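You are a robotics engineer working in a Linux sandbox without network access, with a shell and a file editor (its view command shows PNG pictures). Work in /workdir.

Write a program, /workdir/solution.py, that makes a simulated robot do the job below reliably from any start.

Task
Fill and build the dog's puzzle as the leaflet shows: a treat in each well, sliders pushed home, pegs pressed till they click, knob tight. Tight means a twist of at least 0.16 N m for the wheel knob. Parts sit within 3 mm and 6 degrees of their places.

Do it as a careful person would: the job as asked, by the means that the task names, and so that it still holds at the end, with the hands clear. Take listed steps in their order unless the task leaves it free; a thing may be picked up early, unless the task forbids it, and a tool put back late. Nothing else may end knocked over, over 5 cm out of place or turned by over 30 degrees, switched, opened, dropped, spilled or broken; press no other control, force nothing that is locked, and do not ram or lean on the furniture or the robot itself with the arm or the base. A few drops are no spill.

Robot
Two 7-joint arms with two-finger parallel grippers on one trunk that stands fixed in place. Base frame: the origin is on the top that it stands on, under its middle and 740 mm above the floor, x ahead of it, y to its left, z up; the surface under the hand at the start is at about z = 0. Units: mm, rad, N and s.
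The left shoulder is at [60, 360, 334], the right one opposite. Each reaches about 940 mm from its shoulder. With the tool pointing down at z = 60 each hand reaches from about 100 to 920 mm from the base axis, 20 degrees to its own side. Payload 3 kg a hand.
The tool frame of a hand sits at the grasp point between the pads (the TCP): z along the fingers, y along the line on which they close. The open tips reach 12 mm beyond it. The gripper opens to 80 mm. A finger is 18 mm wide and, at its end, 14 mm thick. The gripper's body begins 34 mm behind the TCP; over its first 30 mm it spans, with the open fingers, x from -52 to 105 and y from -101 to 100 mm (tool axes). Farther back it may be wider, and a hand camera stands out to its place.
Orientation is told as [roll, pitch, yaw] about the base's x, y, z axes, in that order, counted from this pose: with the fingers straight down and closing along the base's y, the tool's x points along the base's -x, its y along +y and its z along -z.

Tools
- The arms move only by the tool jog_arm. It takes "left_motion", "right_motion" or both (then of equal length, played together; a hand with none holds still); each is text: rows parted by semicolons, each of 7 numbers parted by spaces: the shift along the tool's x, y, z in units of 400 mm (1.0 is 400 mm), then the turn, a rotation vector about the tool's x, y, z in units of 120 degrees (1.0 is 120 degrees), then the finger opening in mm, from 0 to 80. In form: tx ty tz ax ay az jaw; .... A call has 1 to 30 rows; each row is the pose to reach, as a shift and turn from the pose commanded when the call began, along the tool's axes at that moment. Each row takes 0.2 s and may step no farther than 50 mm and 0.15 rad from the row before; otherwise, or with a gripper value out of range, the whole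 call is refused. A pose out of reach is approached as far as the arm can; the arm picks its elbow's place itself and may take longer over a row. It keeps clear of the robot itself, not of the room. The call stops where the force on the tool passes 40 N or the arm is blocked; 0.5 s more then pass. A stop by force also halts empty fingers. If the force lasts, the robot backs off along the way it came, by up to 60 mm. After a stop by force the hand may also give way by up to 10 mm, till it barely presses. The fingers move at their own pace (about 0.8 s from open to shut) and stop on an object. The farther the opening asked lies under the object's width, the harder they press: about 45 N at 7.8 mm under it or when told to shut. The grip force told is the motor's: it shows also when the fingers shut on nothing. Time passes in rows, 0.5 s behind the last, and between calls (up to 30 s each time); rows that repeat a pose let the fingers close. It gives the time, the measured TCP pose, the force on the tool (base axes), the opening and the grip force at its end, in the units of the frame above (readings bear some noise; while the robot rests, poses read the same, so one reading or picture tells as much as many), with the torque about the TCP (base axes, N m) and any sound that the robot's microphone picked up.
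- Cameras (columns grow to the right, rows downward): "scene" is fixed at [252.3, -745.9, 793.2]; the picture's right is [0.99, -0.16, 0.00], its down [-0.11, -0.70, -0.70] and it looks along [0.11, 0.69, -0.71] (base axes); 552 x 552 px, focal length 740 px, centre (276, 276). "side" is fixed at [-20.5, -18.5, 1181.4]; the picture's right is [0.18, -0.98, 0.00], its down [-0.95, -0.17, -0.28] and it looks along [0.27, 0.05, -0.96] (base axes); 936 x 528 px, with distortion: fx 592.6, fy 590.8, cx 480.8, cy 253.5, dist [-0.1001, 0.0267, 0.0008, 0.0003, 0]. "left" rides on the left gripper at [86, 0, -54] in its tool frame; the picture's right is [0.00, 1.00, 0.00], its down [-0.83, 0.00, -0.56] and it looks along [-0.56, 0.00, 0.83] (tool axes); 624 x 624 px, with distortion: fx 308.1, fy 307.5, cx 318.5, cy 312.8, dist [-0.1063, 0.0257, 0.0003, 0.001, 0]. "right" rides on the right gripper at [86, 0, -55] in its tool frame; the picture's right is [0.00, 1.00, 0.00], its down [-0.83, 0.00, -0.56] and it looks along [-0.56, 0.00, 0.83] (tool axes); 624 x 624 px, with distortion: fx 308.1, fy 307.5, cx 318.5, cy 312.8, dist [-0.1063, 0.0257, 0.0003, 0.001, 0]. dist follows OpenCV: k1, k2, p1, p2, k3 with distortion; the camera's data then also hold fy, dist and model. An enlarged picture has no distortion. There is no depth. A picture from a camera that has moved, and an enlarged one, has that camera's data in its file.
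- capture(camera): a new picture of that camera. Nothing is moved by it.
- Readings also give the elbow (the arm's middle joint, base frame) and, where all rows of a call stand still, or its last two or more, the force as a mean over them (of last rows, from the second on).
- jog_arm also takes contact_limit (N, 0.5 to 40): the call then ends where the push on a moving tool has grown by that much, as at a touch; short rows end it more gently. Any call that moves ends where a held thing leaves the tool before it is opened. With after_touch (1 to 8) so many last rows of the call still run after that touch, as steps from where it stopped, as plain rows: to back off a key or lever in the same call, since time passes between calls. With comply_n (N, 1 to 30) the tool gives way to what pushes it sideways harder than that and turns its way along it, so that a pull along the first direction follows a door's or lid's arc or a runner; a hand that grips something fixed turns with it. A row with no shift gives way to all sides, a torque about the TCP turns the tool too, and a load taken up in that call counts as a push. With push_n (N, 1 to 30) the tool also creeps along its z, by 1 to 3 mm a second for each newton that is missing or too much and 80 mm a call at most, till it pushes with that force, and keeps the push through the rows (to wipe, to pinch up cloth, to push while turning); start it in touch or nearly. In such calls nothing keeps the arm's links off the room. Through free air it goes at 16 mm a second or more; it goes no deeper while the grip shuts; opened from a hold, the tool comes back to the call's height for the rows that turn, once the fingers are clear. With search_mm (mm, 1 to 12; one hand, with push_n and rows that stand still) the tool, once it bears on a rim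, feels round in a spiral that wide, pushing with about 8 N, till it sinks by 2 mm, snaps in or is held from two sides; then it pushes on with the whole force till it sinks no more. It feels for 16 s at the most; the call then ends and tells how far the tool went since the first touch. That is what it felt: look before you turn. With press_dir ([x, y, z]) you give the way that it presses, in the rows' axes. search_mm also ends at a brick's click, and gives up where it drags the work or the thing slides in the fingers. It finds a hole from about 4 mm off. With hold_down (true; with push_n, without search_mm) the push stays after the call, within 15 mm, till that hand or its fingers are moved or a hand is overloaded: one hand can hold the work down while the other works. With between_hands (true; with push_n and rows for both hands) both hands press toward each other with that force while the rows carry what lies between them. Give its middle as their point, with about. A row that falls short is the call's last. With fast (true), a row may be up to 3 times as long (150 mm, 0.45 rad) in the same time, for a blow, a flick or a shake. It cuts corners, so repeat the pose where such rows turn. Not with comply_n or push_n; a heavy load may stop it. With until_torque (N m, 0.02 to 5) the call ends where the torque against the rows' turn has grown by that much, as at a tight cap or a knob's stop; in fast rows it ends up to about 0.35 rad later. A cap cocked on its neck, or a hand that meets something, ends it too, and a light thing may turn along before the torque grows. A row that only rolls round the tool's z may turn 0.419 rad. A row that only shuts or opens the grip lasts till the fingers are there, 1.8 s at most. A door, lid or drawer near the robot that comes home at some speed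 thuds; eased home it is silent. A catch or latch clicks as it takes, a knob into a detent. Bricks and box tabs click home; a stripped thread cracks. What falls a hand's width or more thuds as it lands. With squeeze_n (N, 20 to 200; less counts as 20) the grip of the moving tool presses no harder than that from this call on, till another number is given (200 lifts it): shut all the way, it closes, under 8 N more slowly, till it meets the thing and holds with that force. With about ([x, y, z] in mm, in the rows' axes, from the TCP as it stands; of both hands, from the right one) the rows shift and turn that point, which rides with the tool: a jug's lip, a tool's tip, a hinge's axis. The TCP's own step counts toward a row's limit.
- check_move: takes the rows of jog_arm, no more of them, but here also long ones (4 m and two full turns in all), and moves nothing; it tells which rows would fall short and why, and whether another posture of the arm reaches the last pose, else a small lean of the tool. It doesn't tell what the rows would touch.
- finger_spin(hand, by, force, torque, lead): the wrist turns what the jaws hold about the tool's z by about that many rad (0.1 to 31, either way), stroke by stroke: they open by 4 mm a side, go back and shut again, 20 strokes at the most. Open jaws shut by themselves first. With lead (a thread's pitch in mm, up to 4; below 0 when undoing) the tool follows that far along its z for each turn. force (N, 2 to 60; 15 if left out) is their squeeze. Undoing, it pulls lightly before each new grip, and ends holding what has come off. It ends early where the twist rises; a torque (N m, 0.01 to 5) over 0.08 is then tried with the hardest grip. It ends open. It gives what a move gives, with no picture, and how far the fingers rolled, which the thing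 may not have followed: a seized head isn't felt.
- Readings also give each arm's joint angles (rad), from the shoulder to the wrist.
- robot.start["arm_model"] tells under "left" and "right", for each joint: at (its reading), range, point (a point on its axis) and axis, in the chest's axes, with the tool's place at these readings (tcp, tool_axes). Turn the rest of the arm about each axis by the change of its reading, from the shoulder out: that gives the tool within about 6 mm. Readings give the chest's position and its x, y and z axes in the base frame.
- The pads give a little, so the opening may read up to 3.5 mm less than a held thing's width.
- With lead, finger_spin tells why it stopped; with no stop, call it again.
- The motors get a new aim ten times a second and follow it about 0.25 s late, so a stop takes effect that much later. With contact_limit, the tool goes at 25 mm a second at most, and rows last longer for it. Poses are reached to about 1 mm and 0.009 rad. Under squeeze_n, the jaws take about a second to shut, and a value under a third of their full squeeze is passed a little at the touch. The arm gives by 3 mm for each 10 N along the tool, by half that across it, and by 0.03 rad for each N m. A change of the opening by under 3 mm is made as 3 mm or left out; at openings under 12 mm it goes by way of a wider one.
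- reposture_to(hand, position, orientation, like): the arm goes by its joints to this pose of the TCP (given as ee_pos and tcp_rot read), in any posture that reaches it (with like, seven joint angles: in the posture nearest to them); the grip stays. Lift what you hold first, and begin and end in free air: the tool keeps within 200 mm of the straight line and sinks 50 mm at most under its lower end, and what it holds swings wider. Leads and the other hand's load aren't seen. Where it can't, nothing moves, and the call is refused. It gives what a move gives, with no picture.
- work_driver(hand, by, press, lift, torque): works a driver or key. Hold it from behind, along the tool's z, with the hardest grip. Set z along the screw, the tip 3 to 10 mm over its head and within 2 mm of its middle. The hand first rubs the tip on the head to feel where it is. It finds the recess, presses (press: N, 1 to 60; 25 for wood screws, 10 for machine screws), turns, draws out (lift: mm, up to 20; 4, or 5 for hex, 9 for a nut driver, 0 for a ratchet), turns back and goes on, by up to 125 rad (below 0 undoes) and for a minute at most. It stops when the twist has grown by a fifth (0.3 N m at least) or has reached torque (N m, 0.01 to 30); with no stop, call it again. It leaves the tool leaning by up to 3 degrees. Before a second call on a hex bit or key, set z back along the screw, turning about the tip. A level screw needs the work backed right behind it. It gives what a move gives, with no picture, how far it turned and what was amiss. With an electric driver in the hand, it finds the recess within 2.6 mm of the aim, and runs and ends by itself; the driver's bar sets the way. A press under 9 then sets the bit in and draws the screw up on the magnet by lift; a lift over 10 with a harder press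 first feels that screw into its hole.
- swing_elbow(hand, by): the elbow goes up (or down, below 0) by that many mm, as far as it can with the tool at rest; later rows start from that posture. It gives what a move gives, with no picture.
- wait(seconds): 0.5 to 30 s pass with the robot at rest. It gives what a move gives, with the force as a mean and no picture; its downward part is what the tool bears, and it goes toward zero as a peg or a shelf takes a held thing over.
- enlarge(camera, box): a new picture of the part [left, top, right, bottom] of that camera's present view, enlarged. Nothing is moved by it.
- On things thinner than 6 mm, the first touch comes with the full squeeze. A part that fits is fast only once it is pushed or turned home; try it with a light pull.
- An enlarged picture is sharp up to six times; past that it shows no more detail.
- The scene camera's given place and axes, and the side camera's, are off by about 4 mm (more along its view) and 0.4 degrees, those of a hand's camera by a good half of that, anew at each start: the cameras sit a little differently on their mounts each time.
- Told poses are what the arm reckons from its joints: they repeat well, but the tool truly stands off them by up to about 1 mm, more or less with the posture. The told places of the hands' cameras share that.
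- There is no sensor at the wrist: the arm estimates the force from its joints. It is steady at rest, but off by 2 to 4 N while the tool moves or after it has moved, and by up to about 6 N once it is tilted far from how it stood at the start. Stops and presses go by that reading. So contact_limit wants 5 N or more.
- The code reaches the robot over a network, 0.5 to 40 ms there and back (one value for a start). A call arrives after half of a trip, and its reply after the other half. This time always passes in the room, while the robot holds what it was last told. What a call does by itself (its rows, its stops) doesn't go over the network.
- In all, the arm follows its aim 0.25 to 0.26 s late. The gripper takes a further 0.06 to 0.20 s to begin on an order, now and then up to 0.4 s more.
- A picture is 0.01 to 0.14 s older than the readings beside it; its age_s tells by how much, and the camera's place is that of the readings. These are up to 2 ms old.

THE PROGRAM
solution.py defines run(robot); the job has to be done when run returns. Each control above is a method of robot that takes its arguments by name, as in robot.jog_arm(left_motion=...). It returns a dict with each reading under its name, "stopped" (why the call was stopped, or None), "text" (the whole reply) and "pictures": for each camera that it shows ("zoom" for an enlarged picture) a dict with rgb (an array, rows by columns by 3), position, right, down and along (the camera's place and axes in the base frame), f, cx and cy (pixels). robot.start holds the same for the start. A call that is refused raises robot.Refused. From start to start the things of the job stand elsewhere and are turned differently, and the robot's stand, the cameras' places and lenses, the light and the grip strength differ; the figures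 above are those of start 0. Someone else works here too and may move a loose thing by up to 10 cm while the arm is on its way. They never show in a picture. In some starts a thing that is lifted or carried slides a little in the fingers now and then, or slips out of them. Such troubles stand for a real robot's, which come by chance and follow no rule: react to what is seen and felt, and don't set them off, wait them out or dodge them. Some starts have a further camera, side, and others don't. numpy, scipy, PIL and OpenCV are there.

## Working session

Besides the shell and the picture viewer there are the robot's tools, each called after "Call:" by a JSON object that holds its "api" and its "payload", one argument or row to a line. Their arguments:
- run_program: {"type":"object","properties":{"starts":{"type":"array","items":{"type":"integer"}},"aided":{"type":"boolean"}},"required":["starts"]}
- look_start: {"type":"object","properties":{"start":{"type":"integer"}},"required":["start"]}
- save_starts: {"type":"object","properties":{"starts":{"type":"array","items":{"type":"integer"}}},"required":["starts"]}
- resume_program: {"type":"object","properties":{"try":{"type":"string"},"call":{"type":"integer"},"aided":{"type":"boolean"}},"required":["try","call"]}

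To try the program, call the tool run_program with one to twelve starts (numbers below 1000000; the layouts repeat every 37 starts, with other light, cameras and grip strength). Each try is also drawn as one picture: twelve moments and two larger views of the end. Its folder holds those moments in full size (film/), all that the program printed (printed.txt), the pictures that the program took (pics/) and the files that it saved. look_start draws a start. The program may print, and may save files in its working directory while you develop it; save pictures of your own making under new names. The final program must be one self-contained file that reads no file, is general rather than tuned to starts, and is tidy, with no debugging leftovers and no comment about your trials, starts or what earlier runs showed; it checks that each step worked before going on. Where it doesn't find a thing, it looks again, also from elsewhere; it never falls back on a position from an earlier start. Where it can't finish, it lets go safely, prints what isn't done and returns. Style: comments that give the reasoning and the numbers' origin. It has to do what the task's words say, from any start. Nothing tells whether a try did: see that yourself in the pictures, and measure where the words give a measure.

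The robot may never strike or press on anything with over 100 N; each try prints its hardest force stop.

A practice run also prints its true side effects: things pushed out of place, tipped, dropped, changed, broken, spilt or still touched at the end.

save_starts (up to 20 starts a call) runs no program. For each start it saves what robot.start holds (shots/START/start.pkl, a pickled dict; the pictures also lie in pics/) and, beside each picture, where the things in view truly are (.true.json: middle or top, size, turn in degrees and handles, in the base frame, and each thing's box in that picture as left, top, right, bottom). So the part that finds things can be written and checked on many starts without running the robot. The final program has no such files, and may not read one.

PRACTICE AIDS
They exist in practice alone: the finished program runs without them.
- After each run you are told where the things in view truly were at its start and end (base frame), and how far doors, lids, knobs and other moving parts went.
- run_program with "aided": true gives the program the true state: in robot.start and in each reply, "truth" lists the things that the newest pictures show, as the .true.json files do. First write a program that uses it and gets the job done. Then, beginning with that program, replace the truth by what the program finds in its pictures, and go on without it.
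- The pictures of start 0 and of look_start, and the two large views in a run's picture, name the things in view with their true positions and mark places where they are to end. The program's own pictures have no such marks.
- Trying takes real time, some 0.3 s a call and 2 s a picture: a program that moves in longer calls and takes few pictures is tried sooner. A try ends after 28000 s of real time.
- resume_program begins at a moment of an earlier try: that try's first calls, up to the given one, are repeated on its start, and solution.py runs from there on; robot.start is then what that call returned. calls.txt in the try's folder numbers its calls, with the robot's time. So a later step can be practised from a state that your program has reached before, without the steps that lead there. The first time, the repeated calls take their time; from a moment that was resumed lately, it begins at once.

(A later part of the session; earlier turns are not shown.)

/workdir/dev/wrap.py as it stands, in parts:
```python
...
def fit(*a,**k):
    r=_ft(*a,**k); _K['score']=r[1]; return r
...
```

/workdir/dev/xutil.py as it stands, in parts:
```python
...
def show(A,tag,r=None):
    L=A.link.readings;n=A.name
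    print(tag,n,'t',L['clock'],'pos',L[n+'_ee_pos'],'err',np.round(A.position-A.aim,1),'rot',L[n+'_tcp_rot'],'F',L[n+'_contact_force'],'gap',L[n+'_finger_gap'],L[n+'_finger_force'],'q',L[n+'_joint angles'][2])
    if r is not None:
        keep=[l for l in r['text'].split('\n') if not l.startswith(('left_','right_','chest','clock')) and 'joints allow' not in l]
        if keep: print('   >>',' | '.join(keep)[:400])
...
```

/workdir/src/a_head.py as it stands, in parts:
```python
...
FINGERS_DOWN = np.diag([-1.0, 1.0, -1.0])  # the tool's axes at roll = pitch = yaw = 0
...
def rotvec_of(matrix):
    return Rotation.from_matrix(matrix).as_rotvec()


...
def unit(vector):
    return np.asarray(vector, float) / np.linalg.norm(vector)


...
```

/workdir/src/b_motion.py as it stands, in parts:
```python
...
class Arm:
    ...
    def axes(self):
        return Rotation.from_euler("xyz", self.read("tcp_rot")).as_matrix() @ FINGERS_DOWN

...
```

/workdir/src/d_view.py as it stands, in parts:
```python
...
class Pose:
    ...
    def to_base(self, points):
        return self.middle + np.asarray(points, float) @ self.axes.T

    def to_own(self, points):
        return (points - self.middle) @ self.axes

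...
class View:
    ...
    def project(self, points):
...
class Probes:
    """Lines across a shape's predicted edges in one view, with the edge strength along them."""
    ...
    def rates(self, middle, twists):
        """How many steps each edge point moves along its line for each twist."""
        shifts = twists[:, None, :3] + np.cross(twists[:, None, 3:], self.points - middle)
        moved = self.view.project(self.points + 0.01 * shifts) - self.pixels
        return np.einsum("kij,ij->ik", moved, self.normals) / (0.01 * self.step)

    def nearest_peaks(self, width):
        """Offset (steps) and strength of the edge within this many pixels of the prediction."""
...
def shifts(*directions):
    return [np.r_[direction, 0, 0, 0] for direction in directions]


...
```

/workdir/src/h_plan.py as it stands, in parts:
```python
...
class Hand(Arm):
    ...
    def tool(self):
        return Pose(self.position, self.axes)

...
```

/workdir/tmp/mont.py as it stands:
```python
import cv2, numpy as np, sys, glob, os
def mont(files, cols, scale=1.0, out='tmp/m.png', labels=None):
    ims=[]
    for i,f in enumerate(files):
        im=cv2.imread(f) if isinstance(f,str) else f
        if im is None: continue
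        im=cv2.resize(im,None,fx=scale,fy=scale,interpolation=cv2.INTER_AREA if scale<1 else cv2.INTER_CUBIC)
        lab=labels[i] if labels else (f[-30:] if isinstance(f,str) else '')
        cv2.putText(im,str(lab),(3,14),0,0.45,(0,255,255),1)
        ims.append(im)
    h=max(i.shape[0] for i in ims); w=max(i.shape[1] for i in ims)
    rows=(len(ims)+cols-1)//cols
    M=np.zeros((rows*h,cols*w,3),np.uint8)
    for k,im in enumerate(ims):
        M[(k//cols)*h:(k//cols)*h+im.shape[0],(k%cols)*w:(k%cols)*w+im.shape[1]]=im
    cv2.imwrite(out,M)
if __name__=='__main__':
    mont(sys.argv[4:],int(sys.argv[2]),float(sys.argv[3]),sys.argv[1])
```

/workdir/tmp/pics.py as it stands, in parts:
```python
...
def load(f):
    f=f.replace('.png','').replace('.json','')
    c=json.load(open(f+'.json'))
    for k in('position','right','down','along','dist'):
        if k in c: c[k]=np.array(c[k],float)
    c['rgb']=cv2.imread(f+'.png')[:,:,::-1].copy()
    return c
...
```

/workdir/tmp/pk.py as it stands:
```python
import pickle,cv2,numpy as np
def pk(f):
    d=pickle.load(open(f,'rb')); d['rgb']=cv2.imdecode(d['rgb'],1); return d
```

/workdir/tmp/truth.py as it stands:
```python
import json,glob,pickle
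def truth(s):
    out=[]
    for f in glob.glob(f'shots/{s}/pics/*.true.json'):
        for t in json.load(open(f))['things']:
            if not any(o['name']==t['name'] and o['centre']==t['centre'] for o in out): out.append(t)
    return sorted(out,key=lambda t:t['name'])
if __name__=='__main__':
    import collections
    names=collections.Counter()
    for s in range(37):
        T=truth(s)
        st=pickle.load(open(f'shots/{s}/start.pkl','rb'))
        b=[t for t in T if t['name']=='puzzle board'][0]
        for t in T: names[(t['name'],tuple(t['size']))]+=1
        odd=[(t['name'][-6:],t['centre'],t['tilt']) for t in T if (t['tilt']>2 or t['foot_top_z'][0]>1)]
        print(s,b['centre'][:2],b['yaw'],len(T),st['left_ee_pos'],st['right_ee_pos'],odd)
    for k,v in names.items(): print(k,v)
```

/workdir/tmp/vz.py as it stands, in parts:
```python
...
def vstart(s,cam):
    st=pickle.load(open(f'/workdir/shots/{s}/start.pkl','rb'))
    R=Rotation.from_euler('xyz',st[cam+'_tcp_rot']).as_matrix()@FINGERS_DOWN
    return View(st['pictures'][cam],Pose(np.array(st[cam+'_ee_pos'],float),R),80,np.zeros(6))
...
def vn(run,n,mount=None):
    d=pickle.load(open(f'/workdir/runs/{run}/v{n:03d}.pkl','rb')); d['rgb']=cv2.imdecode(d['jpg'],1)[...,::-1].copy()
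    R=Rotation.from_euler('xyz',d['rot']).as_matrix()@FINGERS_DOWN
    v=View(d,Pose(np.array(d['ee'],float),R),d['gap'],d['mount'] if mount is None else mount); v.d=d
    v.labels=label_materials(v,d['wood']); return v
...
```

```bash
cd /workdir; cat > tmp/lg.sh <<'E'
#!/bin/bash
# lg.sh run from-pattern to-pattern [width]
sed -n "/$2/,/$3/p" /workdir/runs/$1/log.txt | sed 's/  */ /g; s/\.0\b//g; s/, /,/g; s/ yaw 0 tilt 0 dir 0//; s/\[ /[/' | cut -c1-${4:-190}
E
chmod +x tmp/lg.sh; tmp/lg.sh 019_start0 'missing' 'treat 2 attempt'; tmp/lg.sh 019_start0 'treat 7 attempt 0' 'treat 7 attempt 1'
```

```text
[45.2] missing {}
[45.2] ==== treat 1 attempt 0 call 47
[45.2] plan treat [480.3,380.9,7.5] -> (np.float64(2.32),'left',None) 0.2s
[48.7] approach left [480.3,380.9,17] yaw -15 lean -0 hover 77 cost 0.16 ok q3 0.21
[48.7] locate v33 treat [480.3,380.9,7.5] -> [477.8,378,7.5] 0.85 0.94 [([479,378,8],-174,0)] 0.1s
[48.7] plan treat [477.8,378,7.5] -> (np.float64(2.17),'left',None) 0.2s
[51.7] lower left err [0.2,0.7,0] F [-1.9,0.5,1.6]
[54.3] grip treat gap 20.3 load [0.1,-0,9.6] 
[55.6] call jog_arm left {'fast': True} stopped in row 3 (left hand): the held thing left the tool; the commanded pose is now the measured one at [498.1,148.7,99.3] F [0,-0.4,-0.3] q3 0.36
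treat 1: the treat slipped out of the fingers
[56.4] ==== treat 1 attempt 1 call 56
[56.4] plan treat [567.5,265.8,7.5] -> (np.float64(2.29),'left',None) 0.1s
[58.4] approach left [567.5,265.8,17] yaw -0 lean -0 hover 77 cost 0.15 ok q3 0.2
[58.4] locate v35 treat [567.5,265.8,7.5] -> [564.1,262.3,7.5] 0.86 0.96 [([565,263,8],44,0)] 0.1s
[58.4] plan treat [564.1,262.3,7.5] -> (np.float64(2.15),'left',None) 0.1s
[61.4] lower left err [0.4,-0.6,-0.4] F [-1.3,0,1]
[64] grip treat gap 20.3 load [0.5,0,9.2] 
[66] approach left [460.7,21.8,46.8] yaw -15 lean -0 hover 106.75 cost 2.16 ok q3 0.35
[66] board [36] [386.8,19.3] -89.81 score 0.81 moved [-2.5,-2.2] [([388,20,37],-90,0)]
[66] load v37 [0.8,-0.6,9.7] change [0.3,-0.6,0.5] [-0,0.9,0] score 0.76 base [461.4,22,98.3] yaw -14.9 tilt 1 dir -2 [([463,23,98],30,0)]
[69.3] lower left err [-0.5,-0.2,0.6] F [-0.1,0.4,0.2]
[71.7] board [38] [386.4,19.6] -89.8 score 0.65 moved [-0.4,0.3] [([388,20,37],-90,0)]
[71.7] note v39 measure treat 1 0.9 1 [-0.8,71.8,16] ([460,21,16],29,0)
[71.7] ==== treat 2 attempt 0 call 72
[166.8] ==== treat 7 attempt 0 call 163
[166.8] plan treat [371.7,201.1,11] yaw -2.9 tilt 90 dir -93 -> (np.float64(6.9),'right',([189,24,0.5],1.5707963267948966,1.3089969389957474)) 0.7s
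[168.8] approach right [371.3,194.7,17] yaw 87 lean -0 hover 76.97 cost 0.76 ok q3 0.06
[168.8] locate v77 treat [371.7,201.1,11] -> [369.5,201.1,11.4] yaw -1.5 tilt 93 dir -92 0.71 0.6 [([369,200,11],-3,90)] 0.4s
[168.8] plan treat [369.5,201.1,11.4] yaw -1.5 tilt 93 dir -92 -> (np.float64(7.2),'right',([189,24,0.5],1.5707963267948966,1.0471975511965972)) 0.8s
[173.1] lower right err [0.2,-0,0.2] F [-1.3,-1.3,-0.2]
[175.8] grip treat gap 20.2 load [-6.3,-0,5.8] 
[178.2] approach right [192,29.1,17.7] yaw -120 lean 3 hover 77.69 cost 0.06 ok q3 0.57
[178.2] load v79 [-6.5,1.5,9.3] change [-0.3,1.5,3.4] [0,4.5,-0] score 0.59 base [190.4,22.5,67.4] yaw 149.9 tilt 85 dir 60 [([190,24,69],147,87)]
[180.7] lower right err [0.1,0.4,-0] F [-1.1,-0.1,0]
[182.6] locate v81 treat [189.1,24.5,11] -> [189.8,25.7,11.1] yaw 150.2 tilt 90 dir 60 0.82 0.9 [([189,26,11],150,90)] 0.1s
[182.6] plan treat [189.8,25.7,11.1] yaw 150.2 tilt 90 dir 60 -> (np.float64(4.69),'right',None) 0.9s
[184.8] approach right [195.3,35.4,21.4] yaw -120 lean -28 hover 81.36 cost 1.38 ok q3 0.71
[184.8] locate v83 treat [189.8,25.7,11.1] -> [190.5,26.8,11.1] yaw 150 tilt 91 dir 60 0.82 0.85 [([189,26,11],150,90)] 0.1s
[184.8] plan treat [190.5,26.8,11.1] yaw 150 tilt 91 dir 60 -> (np.float64(4.85),'right',None) 0.8s
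[188.6] lower right err [-0.2,0.1,0] F [-1,-1.8,0.2]
[191.2] grip treat gap 19.8 load [-5.4,0,13.4] 
[194.2] approach right [315.5,23.6,45.9] yaw 165 lean 63 hover 105.91 cost 3.19 ok q3 -0.13
[194.2] board [84] [386.5,20.6] -89.43 score 0.54 moved [-2.1,-0.9] [([388,20,37],-90,0)]
[194.2] load v85 [-5.2,0.1,13.8] change [0.2,0.1,0.3] [-0,-3.9,0] score 0.7 base [324.7,20.7,94.2] yaw 75 tilt 4 dir -16 [([326,21,93],41,1)]
treat 7: the treat can't be put in its place as it is held
[198.9] call jog_arm right {'fast': True} stopped in row 9 (right hand): the held thing left the tool; the commanded pose is now the measured one at [175.9,-24.7,88.3] F [-0.8,-2,-1.8] q3 -0
the right hand was stopped on its way: stopped in row 9 (right hand): the held thing left the tool; the commanded pose is now the measured one
[198.9] ==== treat 7 attempt 1 call 191
```

```bash
cd /workdir; sed -i 's/cut -c1/sed "s\/np.float64\/\/g; s\/\\(\\.[0-9][0-9]\\)[0-9]\\{5,\\}\/\\1\/g" | cut -c1/' tmp/lg.sh; tmp/lg.sh 019_start0 'treat 7 attempt 1' 'treat 8 attempt 2' 170 | grep -v 'locate.*None\| lower' | head -60
```

```text
[198.9] ==== treat 7 attempt 1 call 191
treat 7: the treat can't be put in its place as it is held
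the treat slipped out of the fingers
[200.8] ==== treat 7 attempt 2 call 193
[205.2] locate v88 treat [515.9,303,7.5] -> [510.2,297.4,7.5] 0.74 0.92 [([506,290,14],172,0)] 0.2s
[205.2] plan treat [510.2,297.4,7.5] -> ((2.39),'left',None) 0.3s
[211.2] approach left [510.2,297.4,19.4] yaw 60 lean -0 hover 79.4 cost 0.74 ok q3 0.25
[211.2] locate v90 treat [510.2,297.4,7.5] -> [505.3,291.5,11.8] yaw 140.9 tilt 103 dir 51 0.64 0.93 [([506,290,14],172,0)] 0.6s
[211.2] plan treat [505.3,291.5,11.8] yaw 140.9 tilt 103 dir 51 -> ((7.12),'left',([186,21,0.5],1.57,1.57)) 0.8s
[214.3] approach left [508.4,295.3,19.4] yaw 51 lean -0 hover 79.4 cost 0.45 ok q3 0.28
[214.3] locate v92 treat [505.3,291.5,11.8] -> [505,290.8,12.1] yaw 146.4 tilt 112 dir 57 0.69 0.92 [([506,290,14],172,0)] 0.1s
[214.3] plan treat [505,290.8,12.1] yaw 146.4 tilt 112 dir 57 -> ((7.27),'left',([186,21,0.5],1.57,1.57)) 0.8s
[221.2] grip treat gap 20.3 load [3,-0,7.6] 
[221.2] approach left [186,21,19.6] yaw 90 lean -22 hover 79.62 cost 0.58 REFUSED q3 0.27
treat 7: the treat can't be put in its place as it is held
[224.3] approach left [546,174,22.3] yaw -45 lean -22 hover 82.29 cost 0.84 ok q3 0.46
[224.3] load v94 [1.9,-0.6,6.2] change [-1,-0.6,-1.4] [0,-25.4,0] score 0.83 base [546,173.2,75.3] yaw 46.2 tilt 64 dir -45 [([546,175,75],69,22)]
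[226.1] call swing_elbow left {'by': 14.11} at [546.2,174,81.8] F [-1.1,0.4,-1.3] q3 0.44
[227.3] approach left [548.4,174,17.6] yaw -15 lean 4 hover 77.56 cost 0.07 ok q3 0.13
[227.3] load v96 [2.7,-0.8,7.3] change [0.8,-0.1,1.1] [0,-0.9,-0] score 0.6 base [544.7,174.8,70.4] yaw 74.9 tilt 89 dir -15 [([545,176,72],100,4)]
[231.9] locate v98 treat [545.7,173.9,11] -> [544.1,174.7,7.5] 0.86 0.96 [([545,175,8],100,0)] 0.3s
[231.9] ==== treat 7 attempt 3 call 223
[231.9] plan treat [544.1,174.7,7.5] -> ((1.9),'left',None) 0.3s
[234.3] approach left [544.1,174.7,17] yaw -15 lean -0 hover 77 cost 0.01 ok q3 0.12
[234.3] locate v100 treat [544.1,174.7,7.5] -> [544.4,174.6,7.5] 0.86 0.97 [([545,175,8],100,0)] 0.2s
[234.3] plan treat [544.4,174.6,7.5] -> ((1.9),'left',None) 0.3s
[240.1] grip treat gap 20.3 load [0.1,0,9.8] 
[241.5] approach left [322.7,19.8,44.4] yaw -45 lean -0 hover 104.4 cost 1.86 ok q3 0.38
[241.5] board [101] [386.4,19.9] -89.71 score 0.79 moved [-0.1,-0.7] [([388,20,37],-90,0)]
[241.5] load v102 [-0.4,-0.8,9] change [-0.6,-0.8,-0.8] [-0,-5.3,0] score 0.75 base [321.6,19.5,95.4] yaw -30 tilt 5 dir 133 [([323,20,95],74,0)]
[246.7] board [103] [386.8,19.8] -89.73 score 0.79 moved [0.4,-0.1] [([388,20,37],-90,0)]
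[246.7] note v104 measure treat 7 0.91 1 [-1.3,-65.3,16] yaw -0 tilt 0 dir 0 ([323,21,16],77,0)
[246.7] ==== treat 8 attempt 0 call 239
[258.8] call swing_elbow right {'by': 31.46} at [319.8,-689,346.4] F [-1.1,0.5,-1] q3 -0.39
[272.1] locate v118 treat [51,-153,7.5] -> [55.3,-153.5,11] yaw 49.9 tilt 91 dir -40 0.62 0.93 [([50,-154,11],-129,90)] 0.6s
[272.1] plan treat [55.3,-153.5,11] yaw 49.9 tilt 91 dir -40 -> ((7.22),'left',([177,15,0.5],1.57,-2.02e-16)) 0.6s
[275.7] approach left [57.5,-155.3,16.7] yaw 140 lean 15 hover 76.73 cost 0.96 REFUSED q3 -0.39
[275.7] plan treat [55.3,-153.5,11] yaw 49.9 tilt 91 dir -40 -> ((8.17),'left',([234,-27,0.5],1.57,1.57)) 0.8s
[280] approach left [57.5,-155.3,16.7] yaw -40 lean -15 hover 76.73 cost 0.98 ok q3 0.46
[280] locate v120 treat [55.3,-153.5,11] -> [48.8,-154.9,11.2] yaw 51 tilt 87 dir -39 0.69 0.95 [([50,-154,11],-129,90)] 0.1s
[280] plan treat [48.8,-154.9,11.2] yaw 51 tilt 87 dir -39 -> ((8.02),'left',([177,15,0.5],1.57,-0.52)) 0.3s
[286.3] grip treat gap 20.2 load [4.9,0,5] 
[289.6] approach left [180.2,13.1,17.4] yaw -30 lean -12 hover 77.45 cost 0.41 ok q3 2.28
[289.6] load v122 [5.1,-0.5,5.3] change [0.2,-0.5,0.3] [-0,11.9,-0] score 0.82 base [177.1,14.6,70] yaw 59.9 tilt 102 dir -30 [([178,15,70],-121,87)]
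treat 8: the treat can't be put in its place as it is held
[294] approach left [176.2,12.6,18.4] yaw -120 lean -24 hover 78.41 cost 0.46 ok q3 2.69
[294] load v124 [4.8,-1.2,4.9] change [-0.3,-0.7,-0.4] [-0,3.1,-0] score 0.83 base [177.2,15.3,72.1] yaw -29.9 tilt 93 dir -120 [([178,15,71],152,100)]
[295.2] call jog_arm left {} left hand out of reach,approached as far as the arm can: row 2 (row 2: joint 3,6 at its end (1 is at the shoulder); short by 12 mm and 0.017 
[296.6] call jog_arm left {'contact_limit': 8} left hand out of reach,approached as far as the arm can: row 4 (row 4: joint 3,6 at its end (1 is at the shoulder); short b
[298.3] locate v126 treat [177.7,16.1,11.1] -> [166.8,-3.2,7.5] 0.89 0.93 [([168,-3,8],139,0)] 0.2s
[298.3] ==== treat 8 attempt 1 call 285
[298.3] plan treat [166.8,-3.2,7.5] -> ((2.41),'left',None) 0.4s
[301.2] approach left [166.8,-3.2,17] yaw -150 lean -0 hover 77 cost 0.49 ok q3 2.4
[301.2] locate v128 treat [166.8,-3.2,7.5] -> [166.6,-3.7,7.5] 0.9 0.96 [([168,-3,8],139,0)] 0.2s
[301.2] plan treat [166.6,-3.7,7.5] -> ((2.34),'left',None) 0.4s
[307] grip treat gap 20.2 load [-0.5,0,10.1] 
[307.9] call swing_elbow left {'by': 61.83} left hand out of reach,approached as far as the arm can: row 1 at [166.6,-3.1,87.1] F [-1.4,0.2,-0.9] q3 2.49
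[309] call jog_arm left {} left hand out of reach,approached as far as the arm can: row 2 (row 2: joint 5,6 at its end (1 is at the shoulder); short by 30 mm and 0.017 ra
treat 8: it found no way there; nothing moved
[310] ==== treat 8 attempt 2 call 295
```

```bash
cd /workdir; tmp/lg.sh 019_start17 '= wheel attempt 0' 'knob attempt 2' 180 | grep -v 'locate.*None\| lower\| plan ' | head -70
```

```text
[261.7] ==== wheel attempt 0 call 252
[264.1] approach left [471.7,40.1,20.5] yaw 45 lean -0 hover 80.5 cost 0.15 ok q3 0.21
[264.1] locate v128 wheel [471.7,40.1,11] -> [466.3,58.7,11] yaw -95 tilt 0 dir 0 0.55 0.96 [([467,56,11],-95,0)] 0.3s
[265.5] approach left [466.3,58.7,20.5] yaw 60 lean -0 hover 80.5 cost 0.16 ok q3 0.16
[265.5] locate v130 wheel [466.3,58.7,11] -> [466.5,58.2,11] yaw -95.3 tilt 0 dir 0 0.54 0.96 [([467,56,11],-95,0)] 0.3s
[270.8] grip wheel gap 29.2 load [-0,0,9.7] 
[273.6] approach left [276.8,-206.1,51.7] yaw -21 lean -0 hover 111.7 cost 0.2 ok q3 0.48
[273.6] board [131] [273.9,-166.1] -175.89 score 0.85 moved [-0,0] [([274,-168,37],-176,0)]
[273.6] load v132 [1.6,2.4,8.8] change [1.6,2.4,-0.9] [-0,0.5,6.8] score 0.4 base [276.5,-203,103.5] yaw 177.5 tilt 0 dir 3 [([276,-206,103],-175,0)]
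[276.6] call jog_arm left {'contact_limit': 8} stopped in row 3 (left hand): the force on the tool changed by as much as was asked; the commanded pose now lies on the row's line,as
wheel: the wheel stays 42 mm above its seat
[277.4] ==== wheel attempt 1 call 268
[278.1] approach left [277.7,-208.8,50.9] yaw -14 lean -0 hover 110.88 cost 0.61 ok q3 0.45
[278.1] board [133] [274.6,-165.7] -175.71 score 0.85 moved [0.7,0.4] [([274,-168,37],-176,0)]
[278.1] load v134 [1.7,2.1,9] change [0.1,-0.4,0.1] [-0.1,-0.1,-7.9] score 0.65 base [276,-206.2,102.5] yaw -167.9 tilt 0 dir -69 [([275,-209,102],-168,0)]
[283.9] board [135] [274.7,-165.3] -175.74 score 0.83 moved [0.1,0.4] [([274,-168,37],-176,0)]
[283.9] note v136 measure wheel 0.58 1 [-0.4,41.2,42] yaw -0.2 tilt 0 dir 0 ([277,-209,42],-176,0)
[283.9] ==== collar attempt 0 call 277
[286.7] approach left [402.7,146.4,14.5] yaw 30 lean -0 hover 74.5 cost 0.15 ok q3 0.21
[286.7] locate v138 collar [402.7,146.4,4.5] -> [401.2,146.7,4.5] 0.92 0.88 [([401,144,5],-117,0)] 0.1s
[291.9] grip collar gap 22.1 load [0.7,-0,10.2] 
[293.6] approach left [278.4,-205.2,67.7] yaw -0 lean -0 hover 127.7 cost 0.6 ok q3 0.45
[293.6] board [139] [273.6,-166.2] -175.87 score 0.84 moved [-1.2,-0.8] [([274,-168,37],-176,0)]
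[293.6] load v140 [0.1,-0.3,9.5] change [-0.6,-0.3,-0.7] [-0,14,0] score 0.68 base [276.3,-206.2,117.3] yaw -30.6 tilt 14 dir 1 [([275,-206,117],-146,0)]
collar: the collar can't be put in its place as it is held
[295.7] approach left [350.8,41.2,15.2] yaw -75 lean -14 hover 75.22 cost 0.34 ok q3 0.58
[295.7] load v142 [2,-0.6,11.8] change [1.8,-0.3,2.4] [-0,7,0] score 0.74 base [352.7,41.8,64.5] yaw -105.2 tilt 7 dir -75 [([353,42,66],140,14)]
[296.7] approach left [351.6,41.4,16.8] yaw -90 lean -21 hover 76.76 cost 0.37 ok q3 0.75
[296.7] load v144 [1.1,-0.5,10.8] change [-0.9,0.1,-1.1] [-0,10.3,0] score 0.72 base [350.9,38,66.9] yaw -120.5 tilt 10 dir -91 [([352,39,67],126,21)]
[299.5] call jog_arm left {'contact_limit': 8} stopped in row 4 (left hand): the force on the tool changed by as much as was asked; the commanded pose now lies on the row's line,as
[301.5] locate v146 collar [351.3,38.6,4.5] -> [354,38,4.5] 0.92 0.94 [([353,37,5],123,0)] 0.1s
[301.5] ==== collar attempt 1 call 299
[303.1] call swing_elbow left {'by': 40.87} left hand out of reach,approached as far as the arm can: row 1 at [352.1,42.8,76.3] F [2.5,-1.2,0.4] q3 0.66
[304.3] approach left [354,38,14.5] yaw -60 lean -0 hover 74.5 cost 0.16 ok q3 0.62
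[304.3] locate v148 collar [354,38,4.5] -> [354.3,38.4,4.5] 0.91 0.94 [([353,37,5],123,0)] 0.1s
[308.9] grip collar gap 22.1 load [0.3,-0,9.9] 
[310.1] approach left [276.6,-206.4,67.4] yaw -60 lean -0 hover 127.4 cost 0.6 ok q3 0.64
[310.1] board [149] [274.7,-167.8] -175.81 score 0.68 moved [1.1,-1.6] [([274,-168,37],-176,0)]
[310.1] load v150 [-0,-0.1,9.4] change [-0.4,-0.1,-0.5] [-0,10,-0] score 0.67 base [275.3,-206.7,117.8] yaw 0.2 tilt 10 dir -61 [([275,-206,118],122,0)]
collar: the collar can't be put in its place as it is held
[312.4] approach left [344.2,37.5,14.8] yaw -60 lean -10 hover 74.78 cost 0.23 ok q3 0.47
[312.4] load v152 [-0.2,0.1,9.2] change [-0.2,0.2,-0.2] [0,5.1,-0] score 0.75 base [345.6,36.3,65.5] yaw 0.2 tilt 5 dir -57 [([345,36,65],122,10)]
[313.6] approach left [344.2,38.5,15.3] yaw -75 lean -15 hover 75.33 cost 0.42 ok q3 0.48
[313.6] load v154 [-0.1,-0.2,9.4] change [0.2,-0.3,0.2] [-0,8.5,-0] score 0.73 base [344.7,36.7,65.5] yaw -14.5 tilt 8 dir -76 [([345,36,65],107,15)]
[314.7] approach left [346.2,39.6,16] yaw -105 lean -24 hover 76 cost 0.65 ok q3 0.97
[314.7] load v156 [0.7,0.7,10.4] change [0.8,0.9,1] [0,12.5,0] score 0.63 base [345.8,36.2,67] yaw -44.5 tilt 13 dir -105 [([346,36,68],77,23)]
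the collar can't be put in its place as it is held
[314.7] ==== collar attempt 2 call 319
collar: the collar can't be put in its place as it is held
[318.2] call swing_elbow left {'by': 67.99} at [346.4,39.4,119] F [1.7,0,-0.2] q3 1.26
[321.1] approach left [351,47.4,19.4] yaw 75 lean 54 hover 79.43 cost 1.08 ok q3 0.4
[321.1] load v158 [0,0.9,9.5] change [-0.7,0.2,-0.9] [-0,0.7,-0] score 0.71 base [347.6,40.7,74.4] yaw 165.1 tilt 91 dir 75 [([349,39,75],-102,54)]
[325.8] locate v160 collar [347.5,38.2,12] -> [340.2,27.8,4.5] 0.93 0.96 [([341,26,5],-112,0)] 0.1s
[325.8] ==== collar attempt 3 call 330
[328.6] approach left [340.2,27.8,14.5] yaw -30 lean -0 hover 74.5 cost 0.15 ok q3 0.27
[328.6] locate v162 collar [340.2,27.8,4.5] -> [342.5,28.2,4.5] 0.91 0.88 [([341,26,5],-112,0)] 0.1s
[333.3] grip collar gap 22.4 load [0,0,10.5] 
[334.4] approach left [277.6,-207.7,68] yaw -45 lean -0 hover 128 cost 0.6 ok q3 0.39
[334.4] board [163] [274.3,-166.7] -175.77 score 0.78 moved [-0.4,1.1] [([274,-168,37],-176,0)]
[334.4] load v164 [0.4,0.4,11] change [0.4,0.4,0.5] [0,17.2,-0] score 0.74 base [277.3,-207.2,118.2] yaw -13.6 tilt 17 dir -46 [([276,-207,119],-126,0)]
[335.7] approach left [275.4,-204.3,68.5] yaw -60 lean -17 hover 128.52 cost 0.94 ok q3 0.3
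[335.7] board [165] [275,-166.2] -175.78 score 0.77 moved [0.7,0.5] [([274,-168,37],-176,0)]
[335.7] load v166 [1.5,2.3,10.1] change [1.1,1.9,-1] [0,-17.3,0] score 0.92 base [278.4,-205,118] yaw -28.8 tilt 17 dir 118 [([277,-207,118],-142,17)]
[336.9] approach left [278.1,-208.9,67.6] yaw -30 lean 0 hover 127.55 cost 0.6 ok q3 0.34
[336.9] board [167] [275,-165.5] -175.85 score 0.85 moved [0.1,0.7] [([274,-168,37],-176,0)]
[336.9] load v168 [1.3,2.3,9.8] change [-0.2,0,-0.2] [-0,0.1,-0] score 0.91 base [277.9,-205.6,117.4] yaw -0.2 tilt 0 dir 13 [([277,-208,117],-112,0)]
[342.3] board [169] [274.8,-165.5] -175.71 score 0.78 moved [-0.2,-0.1] [([274,-168,37],-176,0)]
[342.3] note v170 measure collar 0.9 0.82 [-0.7,40.9,57.5] yaw -0 tilt 0 dir 0 ([277,-208,58],-111,0)
[342.3] ==== knob attempt 0 call 352
[345.7] approach left [470.9,373.1,17] yaw 45 lean -0 hover 77 cost 0.16 ok q3 -0.13
```

```bash
cd /workdir; grep -h calibrated runs/019_start*/log.txt; grep -h '   load' runs/019_start{0,2,9,17}/log.txt | awk '{print $0}' | sed 's/.*load v[0-9]* \(\[[^]]*\]\).*score \([0-9.]*\).*/\1 \2/' | awk -F, '{printf "%s ", $2} END {print ""}'; cd tmp; cat > u6.py <<'E'
from vz import *
ims=[]
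for run,n in(('019_start0',90),('019_start0',92),('019_start0',94),('019_start0',77),('019_start17',132),('019_start17',140),('019_start17',150),('019_start17',168)):
    v=vn(run,n); im=v.rgb[...,::-1].copy()
    cs,_=cv2.findContours(v.free,cv2.RETR_LIST,cv2.CHAIN_APPROX_NONE); cv2.drawContours(im,cs,-1,(255,128,0),1); ims.append(im)
mont(ims,4,0.7,'m1.png')
E
python3 u6.py
```

```text
[  15.1] calibrated left [-1.7, 2.1, 1.9] [-0.15, -0.27, -0.05] [386.8, 19.3, 0.0] yaw -89.9 tilt 0 dir 0
[  24.0] calibrated right [1.3, -0.8, 2.5] [0.14, -0.16, -0.12] [389.3, 21.5, 0.0] yaw -89.7 tilt 0 dir 0
[  12.9] calibrated left [-2.8, -0.1, 0.2] [0.1, -0.13, 0.0] [275.2, -167.4, 0.0] yaw -175.9 tilt 0 dir 0
[  21.9] calibrated right [-2.8, 8.2, 3.9] [0.13, -0.44, 5.43] [267.8, -160.9, 0.0] yaw 178.8 tilt 0 dir 0
[  12.8] calibrated left [2.3, -2.0, -2.5] [0.02, -0.06, -0.08] [354.9, -122.4, 0.0] yaw -86.5 tilt 0 dir 0
[  22.5] calibrated right [-0.7, 2.5, 0.9] [0.1, -0.38, 0.02] [353.4, -120.9, 0.0] yaw -86.7 tilt 0 dir 0
[  13.6] calibrated left [-2.6, 1.7, 2.7] [0.08, -0.18, 0.01] [326.0, 163.1, 0.0] yaw 178.9 tilt 0 dir 0
[  24.8] calibrated right [2.8, -0.5, -1.2] [0.13, -0.28, 0.24] [325.5, 161.4, 0.0] yaw 178.8 tilt 0 dir 0
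 -0.6  -0.9  -1.0  -1.3  1.3  0.8  -0.5  -0.8  1.5  0.1  -0.6  -0.8  -0.8  -0.5  -1.2  -1.0  -0.1  -0.1  -0.4  -0.2  0.1  0.1  0.0  2.0  1.6  1.4  0.4  0.9  -0.8  -0.1  2.0  1.7  0.8  0.9  0.7  0.2  1.6  0.3  0.1  1.2  -0.6  0.0  -0.6  -1.1  0.6  0.5  -0.4  1.8  1.1  1.0  0.3  0.5  0.7  1.2  -0.3  -0.5  -0.4  1.5  0.7  -0.7  -0.5  2.3  1.5  1.8  0.4  -0.7  0.4  1.1  0.5  1.1  0.3  0.2  0.4  2.4  2.1  -0.3  -0.6  -0.5  -0.1  0.1  -0.2  0.7  0.9  0.4  2.3  2.3  0.2  0.7  1.7  1.4  1.7  1.0  1.7  1.7  1.5  1.4  -0.8  -1.1  -0.1  0.3  0.2  -0.1  -0.5  0.4 
```

View /workdir/tmp/m1.png

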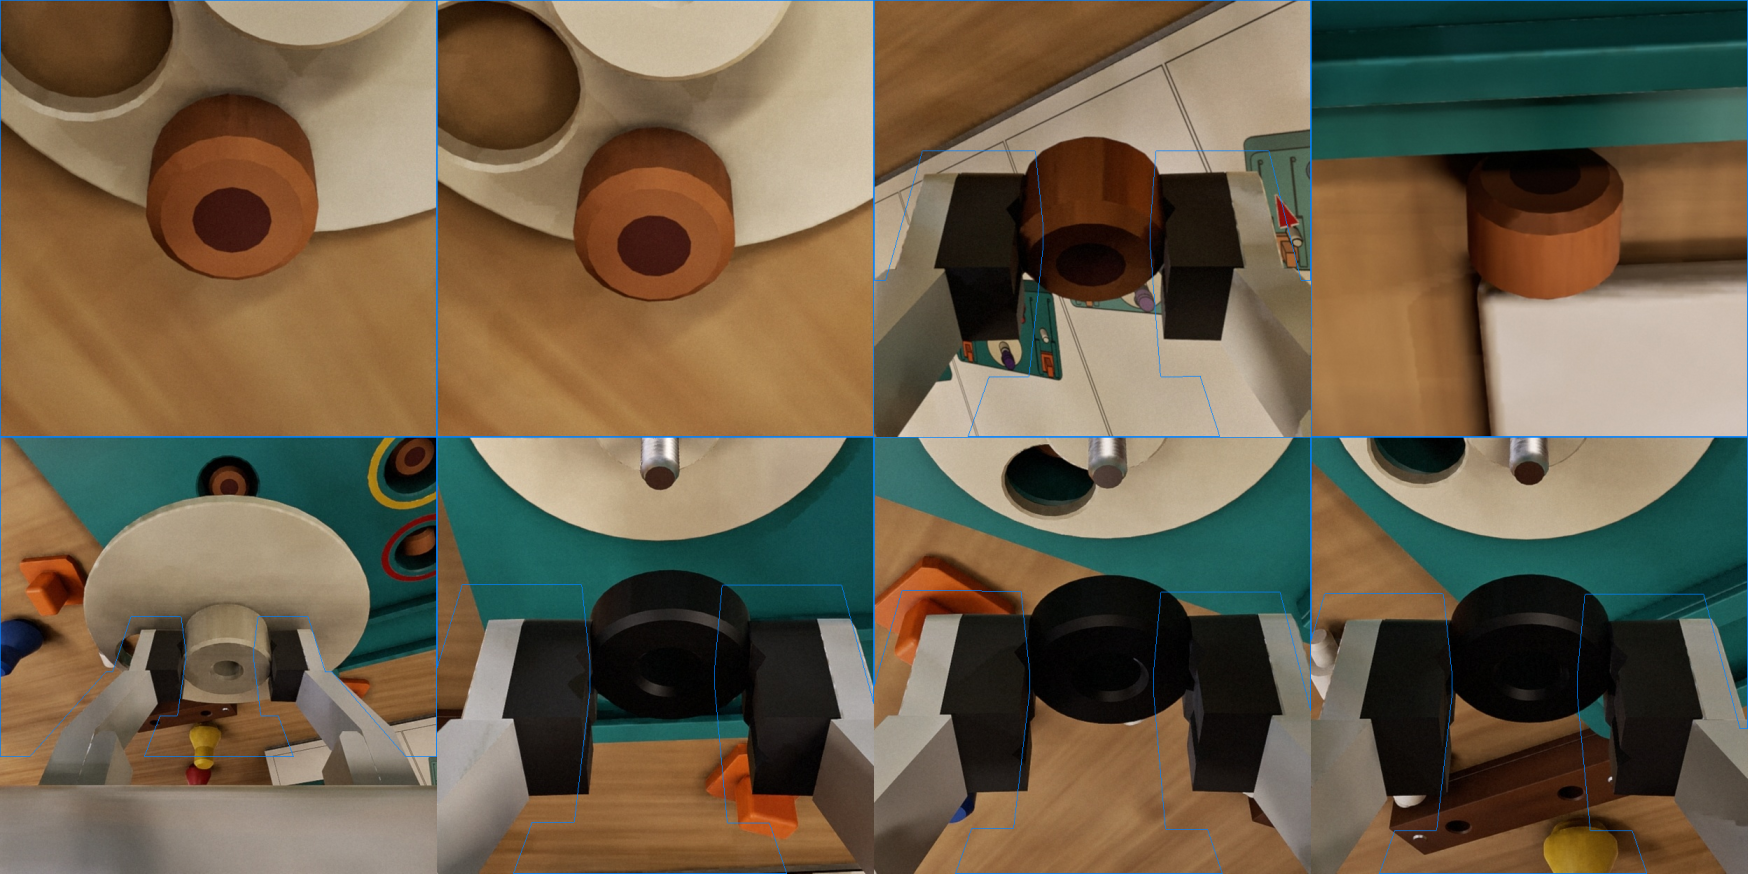

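```bash
cd /workdir/tmp; cat > u7.py <<'E'
from vz import *
# rectify the plane x=+9 of the tool frame
K=14; ys=np.arange(34,66,1/K); zs=np.arange(16,-32,-1/K)
def rect(v,side):
    G=np.stack(np.broadcast_arrays(9.0,side*ys[None,:],zs[:,None]),-1)
    return cv2.remap(v.rgb,v.project(v.tool.to_base(G)).astype(np.float32),None,cv2.INTER_CUBIC)[...,::-1].copy()
ims=[]
for s,cam,side in((0,'left',1),(0,'left',-1),(5,'right',1),(12,'left',1)):
    v=vstart(s,cam); im=rect(v,side); im=(255*(im/255.)**0.6).astype(np.uint8)
    for y in range(35,66,5): cv2.putText(im,str(y),(int((y-34)*K)-8,30),0,0.4,(0,255,255)); cv2.line(im,(int((y-34)*K),32),(int((y-34)*K),42),(0,255,255))
    for z in range(15,-32,-5): cv2.putText(im,str(z),(12,int((16-z)*K)+4),0,0.4,(0,255,255)); cv2.line(im,(0,int((16-z)*K)),(10,int((16-z)*K)),(0,255,255))
    ims.append(im)
mont(ims,4,1,'m1.png')
for s in(0,1,2,3,4,5,37,74):
    st=pickle.load(open(f'/workdir/shots/{s}/start.pkl','rb')); print(s,[(vstart(s,c).tool.to_own(vstart(s,c).told.middle).round(1).tolist(),st[c+'_finger_gap'],round(st['pictures'][c]['f'])) for c in('left','right')])
E
python3 u7.py
```

```text
0 [([86.7, 0.0, -55.4], 80.0, 308), ([84.4, 0.5, -54.4], 80.0, 308)]
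1 [([85.8, 0.4, -55.0], 80.0, 308), ([85.2, -1.3, -54.2], 80.0, 308)]
2 [([84.8, -0.4, -55.0], 80.1, 308), ([86.2, 0.4, -54.4], 80.1, 308)]
3 [([85.2, 0.8, -55.0], 80.0, 308), ([86.0, -0.7, -54.3], 80.0, 308)]
4 [([85.4, 0.4, -55.0], 80.0, 308), ([86.3, -0.7, -54.4], 80.0, 308)]
5 [([85.0, -0.4, -55.1], 80.0, 308), ([86.7, 0.4, -54.4], 80.0, 308)]
37 [([86.6, -0.7, -55.4], 79.9, 308), ([85.0, 0.8, -54.5], 79.9, 308)]
74 [([86.2, -0.5, -55.2], 80.0, 308), ([84.8, 0.9, -54.4], 80.0, 308)]
```

View /workdir/tmp/m1.png

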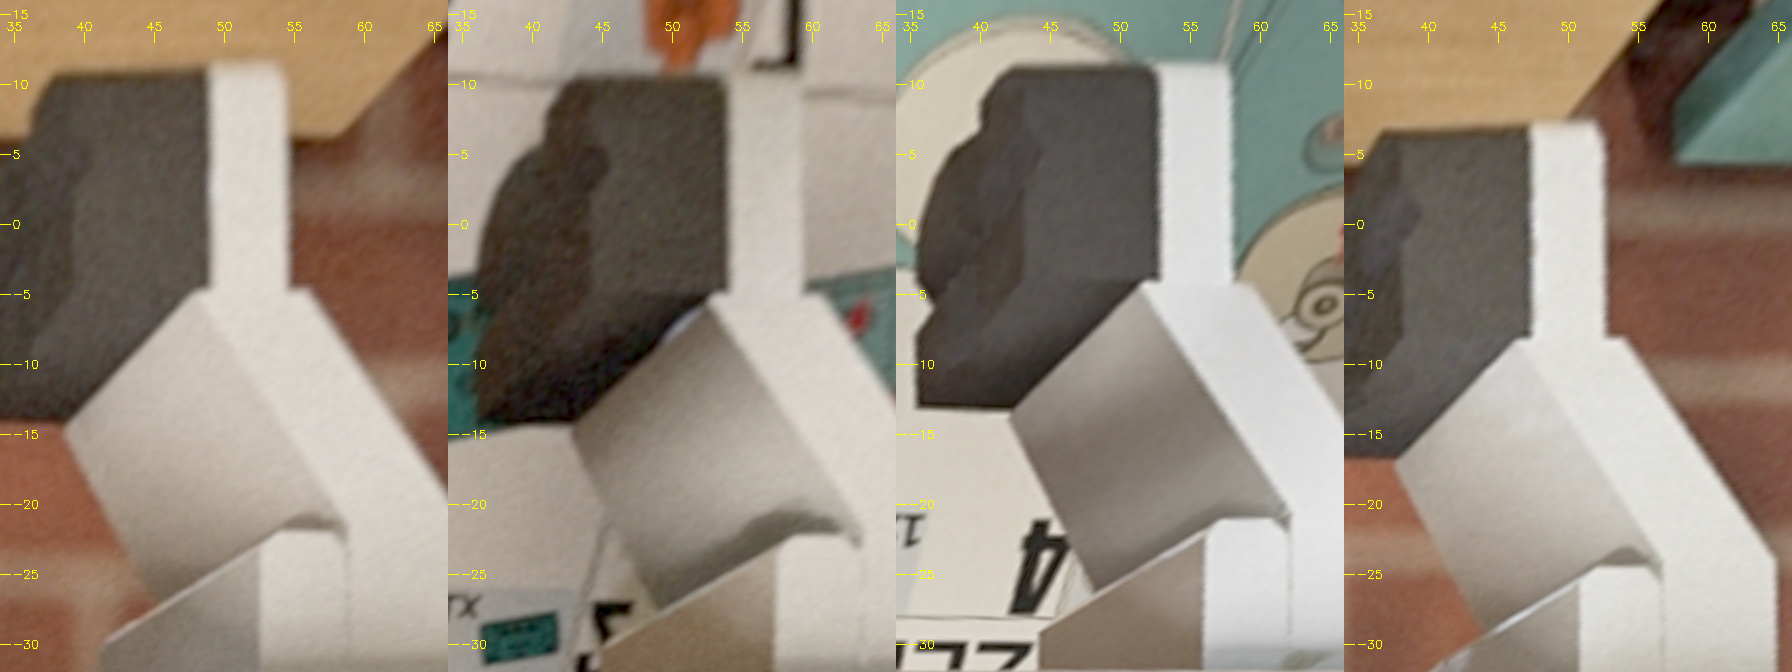

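```bash
cd /workdir/tmp; cat > u8.py <<'E'
from vz import *
C=np.array([[0,1,0],[-0.8272,0,-0.562],[-0.562,0,0.8272]]).T
for run in('019_start2','019_start17'):
    R={'left':[],'right':[]}
    for f in sorted(glob.glob(f'/workdir/runs/{run}/v*.pkl')):
        d=pickle.load(open(f,'rb'))
        if d['f']>330: continue
        T=Rotation.from_euler('xyz',d['rot']).as_matrix()@FINGERS_DOWN; A=np.array([d[k] for k in('right','down','along')]).T
        R[d['hand']].append(np.r_[T.T@(np.array(d['position'])-d['ee']),np.degrees(rotvec_of(T.T@A@C.T)),d['age_s']])
    for h in R: a=np.array(R[h]); print(run,h,len(a),a.mean(0).round(2),a.std(0).round(2))
print({k:v for k,v in d.items() if k!='jpg'})
E
python3 u8.py
```

```text
019_start2 left 38 [ 8.516e+01 -1.000e-02 -5.512e+01 -0.000e+00  2.000e-02  6.000e-02
  3.000e-02] [0.43 0.54 0.18 0.06 0.04 0.03 0.01]
019_start2 right 53 [ 8.600e+01  4.000e-01 -5.427e+01 -4.000e-02  1.000e-02  7.000e-02
  3.000e-02] [0.56 0.58 0.26 0.06 0.06 0.04 0.01]
019_start17 left 85 [ 8.548e+01  3.500e-01 -5.514e+01 -1.000e-02 -4.000e-02 -6.000e-02
  1.100e-01] [0.48 0.43 0.25 0.05 0.05 0.03 0.01]
019_start17 right 17 [ 8.572e+01 -1.400e-01 -5.442e+01 -0.000e+00  1.000e-02 -6.000e-02
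  1.100e-01] [0.46 0.63 0.38 0.04 0.07 0.05 0.01]
{'position': array([368.4,  47. , 182.2]), 'right': array([-2.588e-01, -9.660e-01,  2.000e-04]), 'down': array([-0.9057,  0.2426, -0.3476]), 'along': array([ 0.3357, -0.0902, -0.9376]), 'f': 769.7, 'cx': 308.8, 'cy': 2.0, 'age_s': 0.106, 'ee': [362.8, 47.3, 79.9], 'rot': [0.004, 0.949, 2.881], 'gap': 32.3, 'mount': array([-2.75207037e+00, -1.08449110e-01,  2.35195738e-01,  1.69746775e-03,
       -2.21035829e-03,  4.06964737e-05]), 'wood': array([ 4.8774364 ,  0.29994357, -0.4252257 ]), 'hand': 'left'}
```

```bash
cd /workdir/tmp; cat > u9.py <<'E'
from vz import *
class Wires:
    def __init__(s,lines):
        s.points,s.tangents=(np.concatenate(p) for p in zip(*lines)); s.k=np.concatenate([[i//2]*len(l[0]) for i,l in enumerate(lines)])
    def edges(s,eye): return s.points,s.tangents
def seg(a,b,n=8):
    a,b=np.array(a,float),np.array(b,float); return a+np.linspace(0.12,0.88,n)[:,None]*(b-a),np.tile(unit(b-a),(n,1))
L=np.array([((9,50,-4.8),(9,50,10.6)),((9,41,10.6),(9,50,10.6)),((9,49,-4.8),(-9,49,-4.8)),((9,55.4,-4.8),(9,55.4,10.6)),((9,57,-4.8),(9,67,-18)),((-9,49,-4.8),(-9,57,-21)),((-9,41,-4.3),(-9,48,-4.3))],float)
V=[vstart(s,c) for s in list(range(37))+[37,74,111] for c in('left','right')]
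for v in V: v.free=np.ones_like(v.free)
for it in range(4):
    W=Wires([seg(*(l*[1,sd,1])) for l in L for sd in(1,-1)]); R=[]; E=[]
    for v in V:
        p,s=fit([v],W,v.tool,shifts(*2.5*v.tool.axes.T),(7,3,1.5)); R.append(np.r_[v.tool.to_own(p.middle),s])
        pr=Probes(v,W,p,1.5); o,w=pr.nearest_peaks(2.0); E.append(np.where(w>0.4,o*pr.step,np.nan)); N=pr
    R=np.array(R); E=np.nanmedian(np.array(E),0)
    print('shift mean',R[:,:3].mean(0).round(2),'sd',R[:,:3].std(0).round(2),'score',np.percentile(R[:,3],[0,5,50]).round(2))
    for i in range(len(L)):
        m=np.flatnonzero(W.k==i)[:8]; ax=2 if i in(1,6) else 1
        rate=N.rates(p.middle,np.array(shifts(v.tool.axes[:,ax])))[m,0]*N.step
        m2=m+8; rate2=N.rates(p.middle,np.array(shifts(v.tool.axes[:,ax]*(-1 if ax==1 else 1))))[m2,0]*N.step
        d=(E[m]/rate+E[m2]/rate2)/2; t=np.linspace(.12,.88,8); c=np.polyfit(t,d,1) if i in(4,5) else [0,d.mean()]
        L[i,0,ax]+=c[1]; L[i,1,ax]+=c[0]+c[1]
    mean=R[:,:3].mean(0)*[1,0,1]
    L+=mean
print(L.round(1).tolist()); print(R[::2,:3].mean(0),R[1::2,:3].mean(0)); print(R[:8].round(1)); print(R[34:36].round(1))
E
python3 u9.py
```

```text
shift mean [-1.29 -0.04  0.22] sd [2.12 1.72 2.16] score [0.34 0.53 0.83]
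shift mean [-0.3   0.08 -0.  ] sd [2.3  1.76 2.15] score [0.46 0.81 0.9 ]
shift mean [-0.12  0.06  0.03] sd [2.39 1.72 2.16] score [0.47 0.83 0.9 ]
shift mean [-0.02 -0.03 -0.07] sd [2.36 1.76 2.2 ] score [0.78 0.83 0.9 ]
[[[7.3, 50.2, -4.6], [7.3, 50.2, 10.8]], [[7.3, 41.0, 10.9], [7.3, 50.0, 10.9]], [[7.3, 48.9, -4.6], [-10.7, 48.9, -4.6]], [[7.3, 55.5, -4.6], [7.3, 55.5, 10.8]], [[7.3, 56.9, -4.6], [7.3, 65.9, -17.8]], [[-10.7, 48.6, -4.6], [-10.7, 57.0, -20.8]], [[-10.7, 41.0, -4.1], [-10.7, 48.0, -4.1]]]
[-0.26042094 -0.0146194  -0.08082044] [ 0.21785842 -0.0355536  -0.06668858]
[[ 3.6 -2.4 -1.6  0.9]
 [-2.1  1.7 -2.8  0.9]
 [ 0.2  2.3  0.9  0.9]
 [ 0.2  0.5 -2.8  0.9]
 [-2.9  1.6  2.8  0.9]
 [ 2.3 -1.6 -0.5  0.9]
 [-1.6  3.9  1.   0.9]
 [-0.5  2.   1.7  0.9]]
[[ 2.8  2.4 -1.2  0.9]
 [ 3.7 -0.9 -3.5  0.9]]
```

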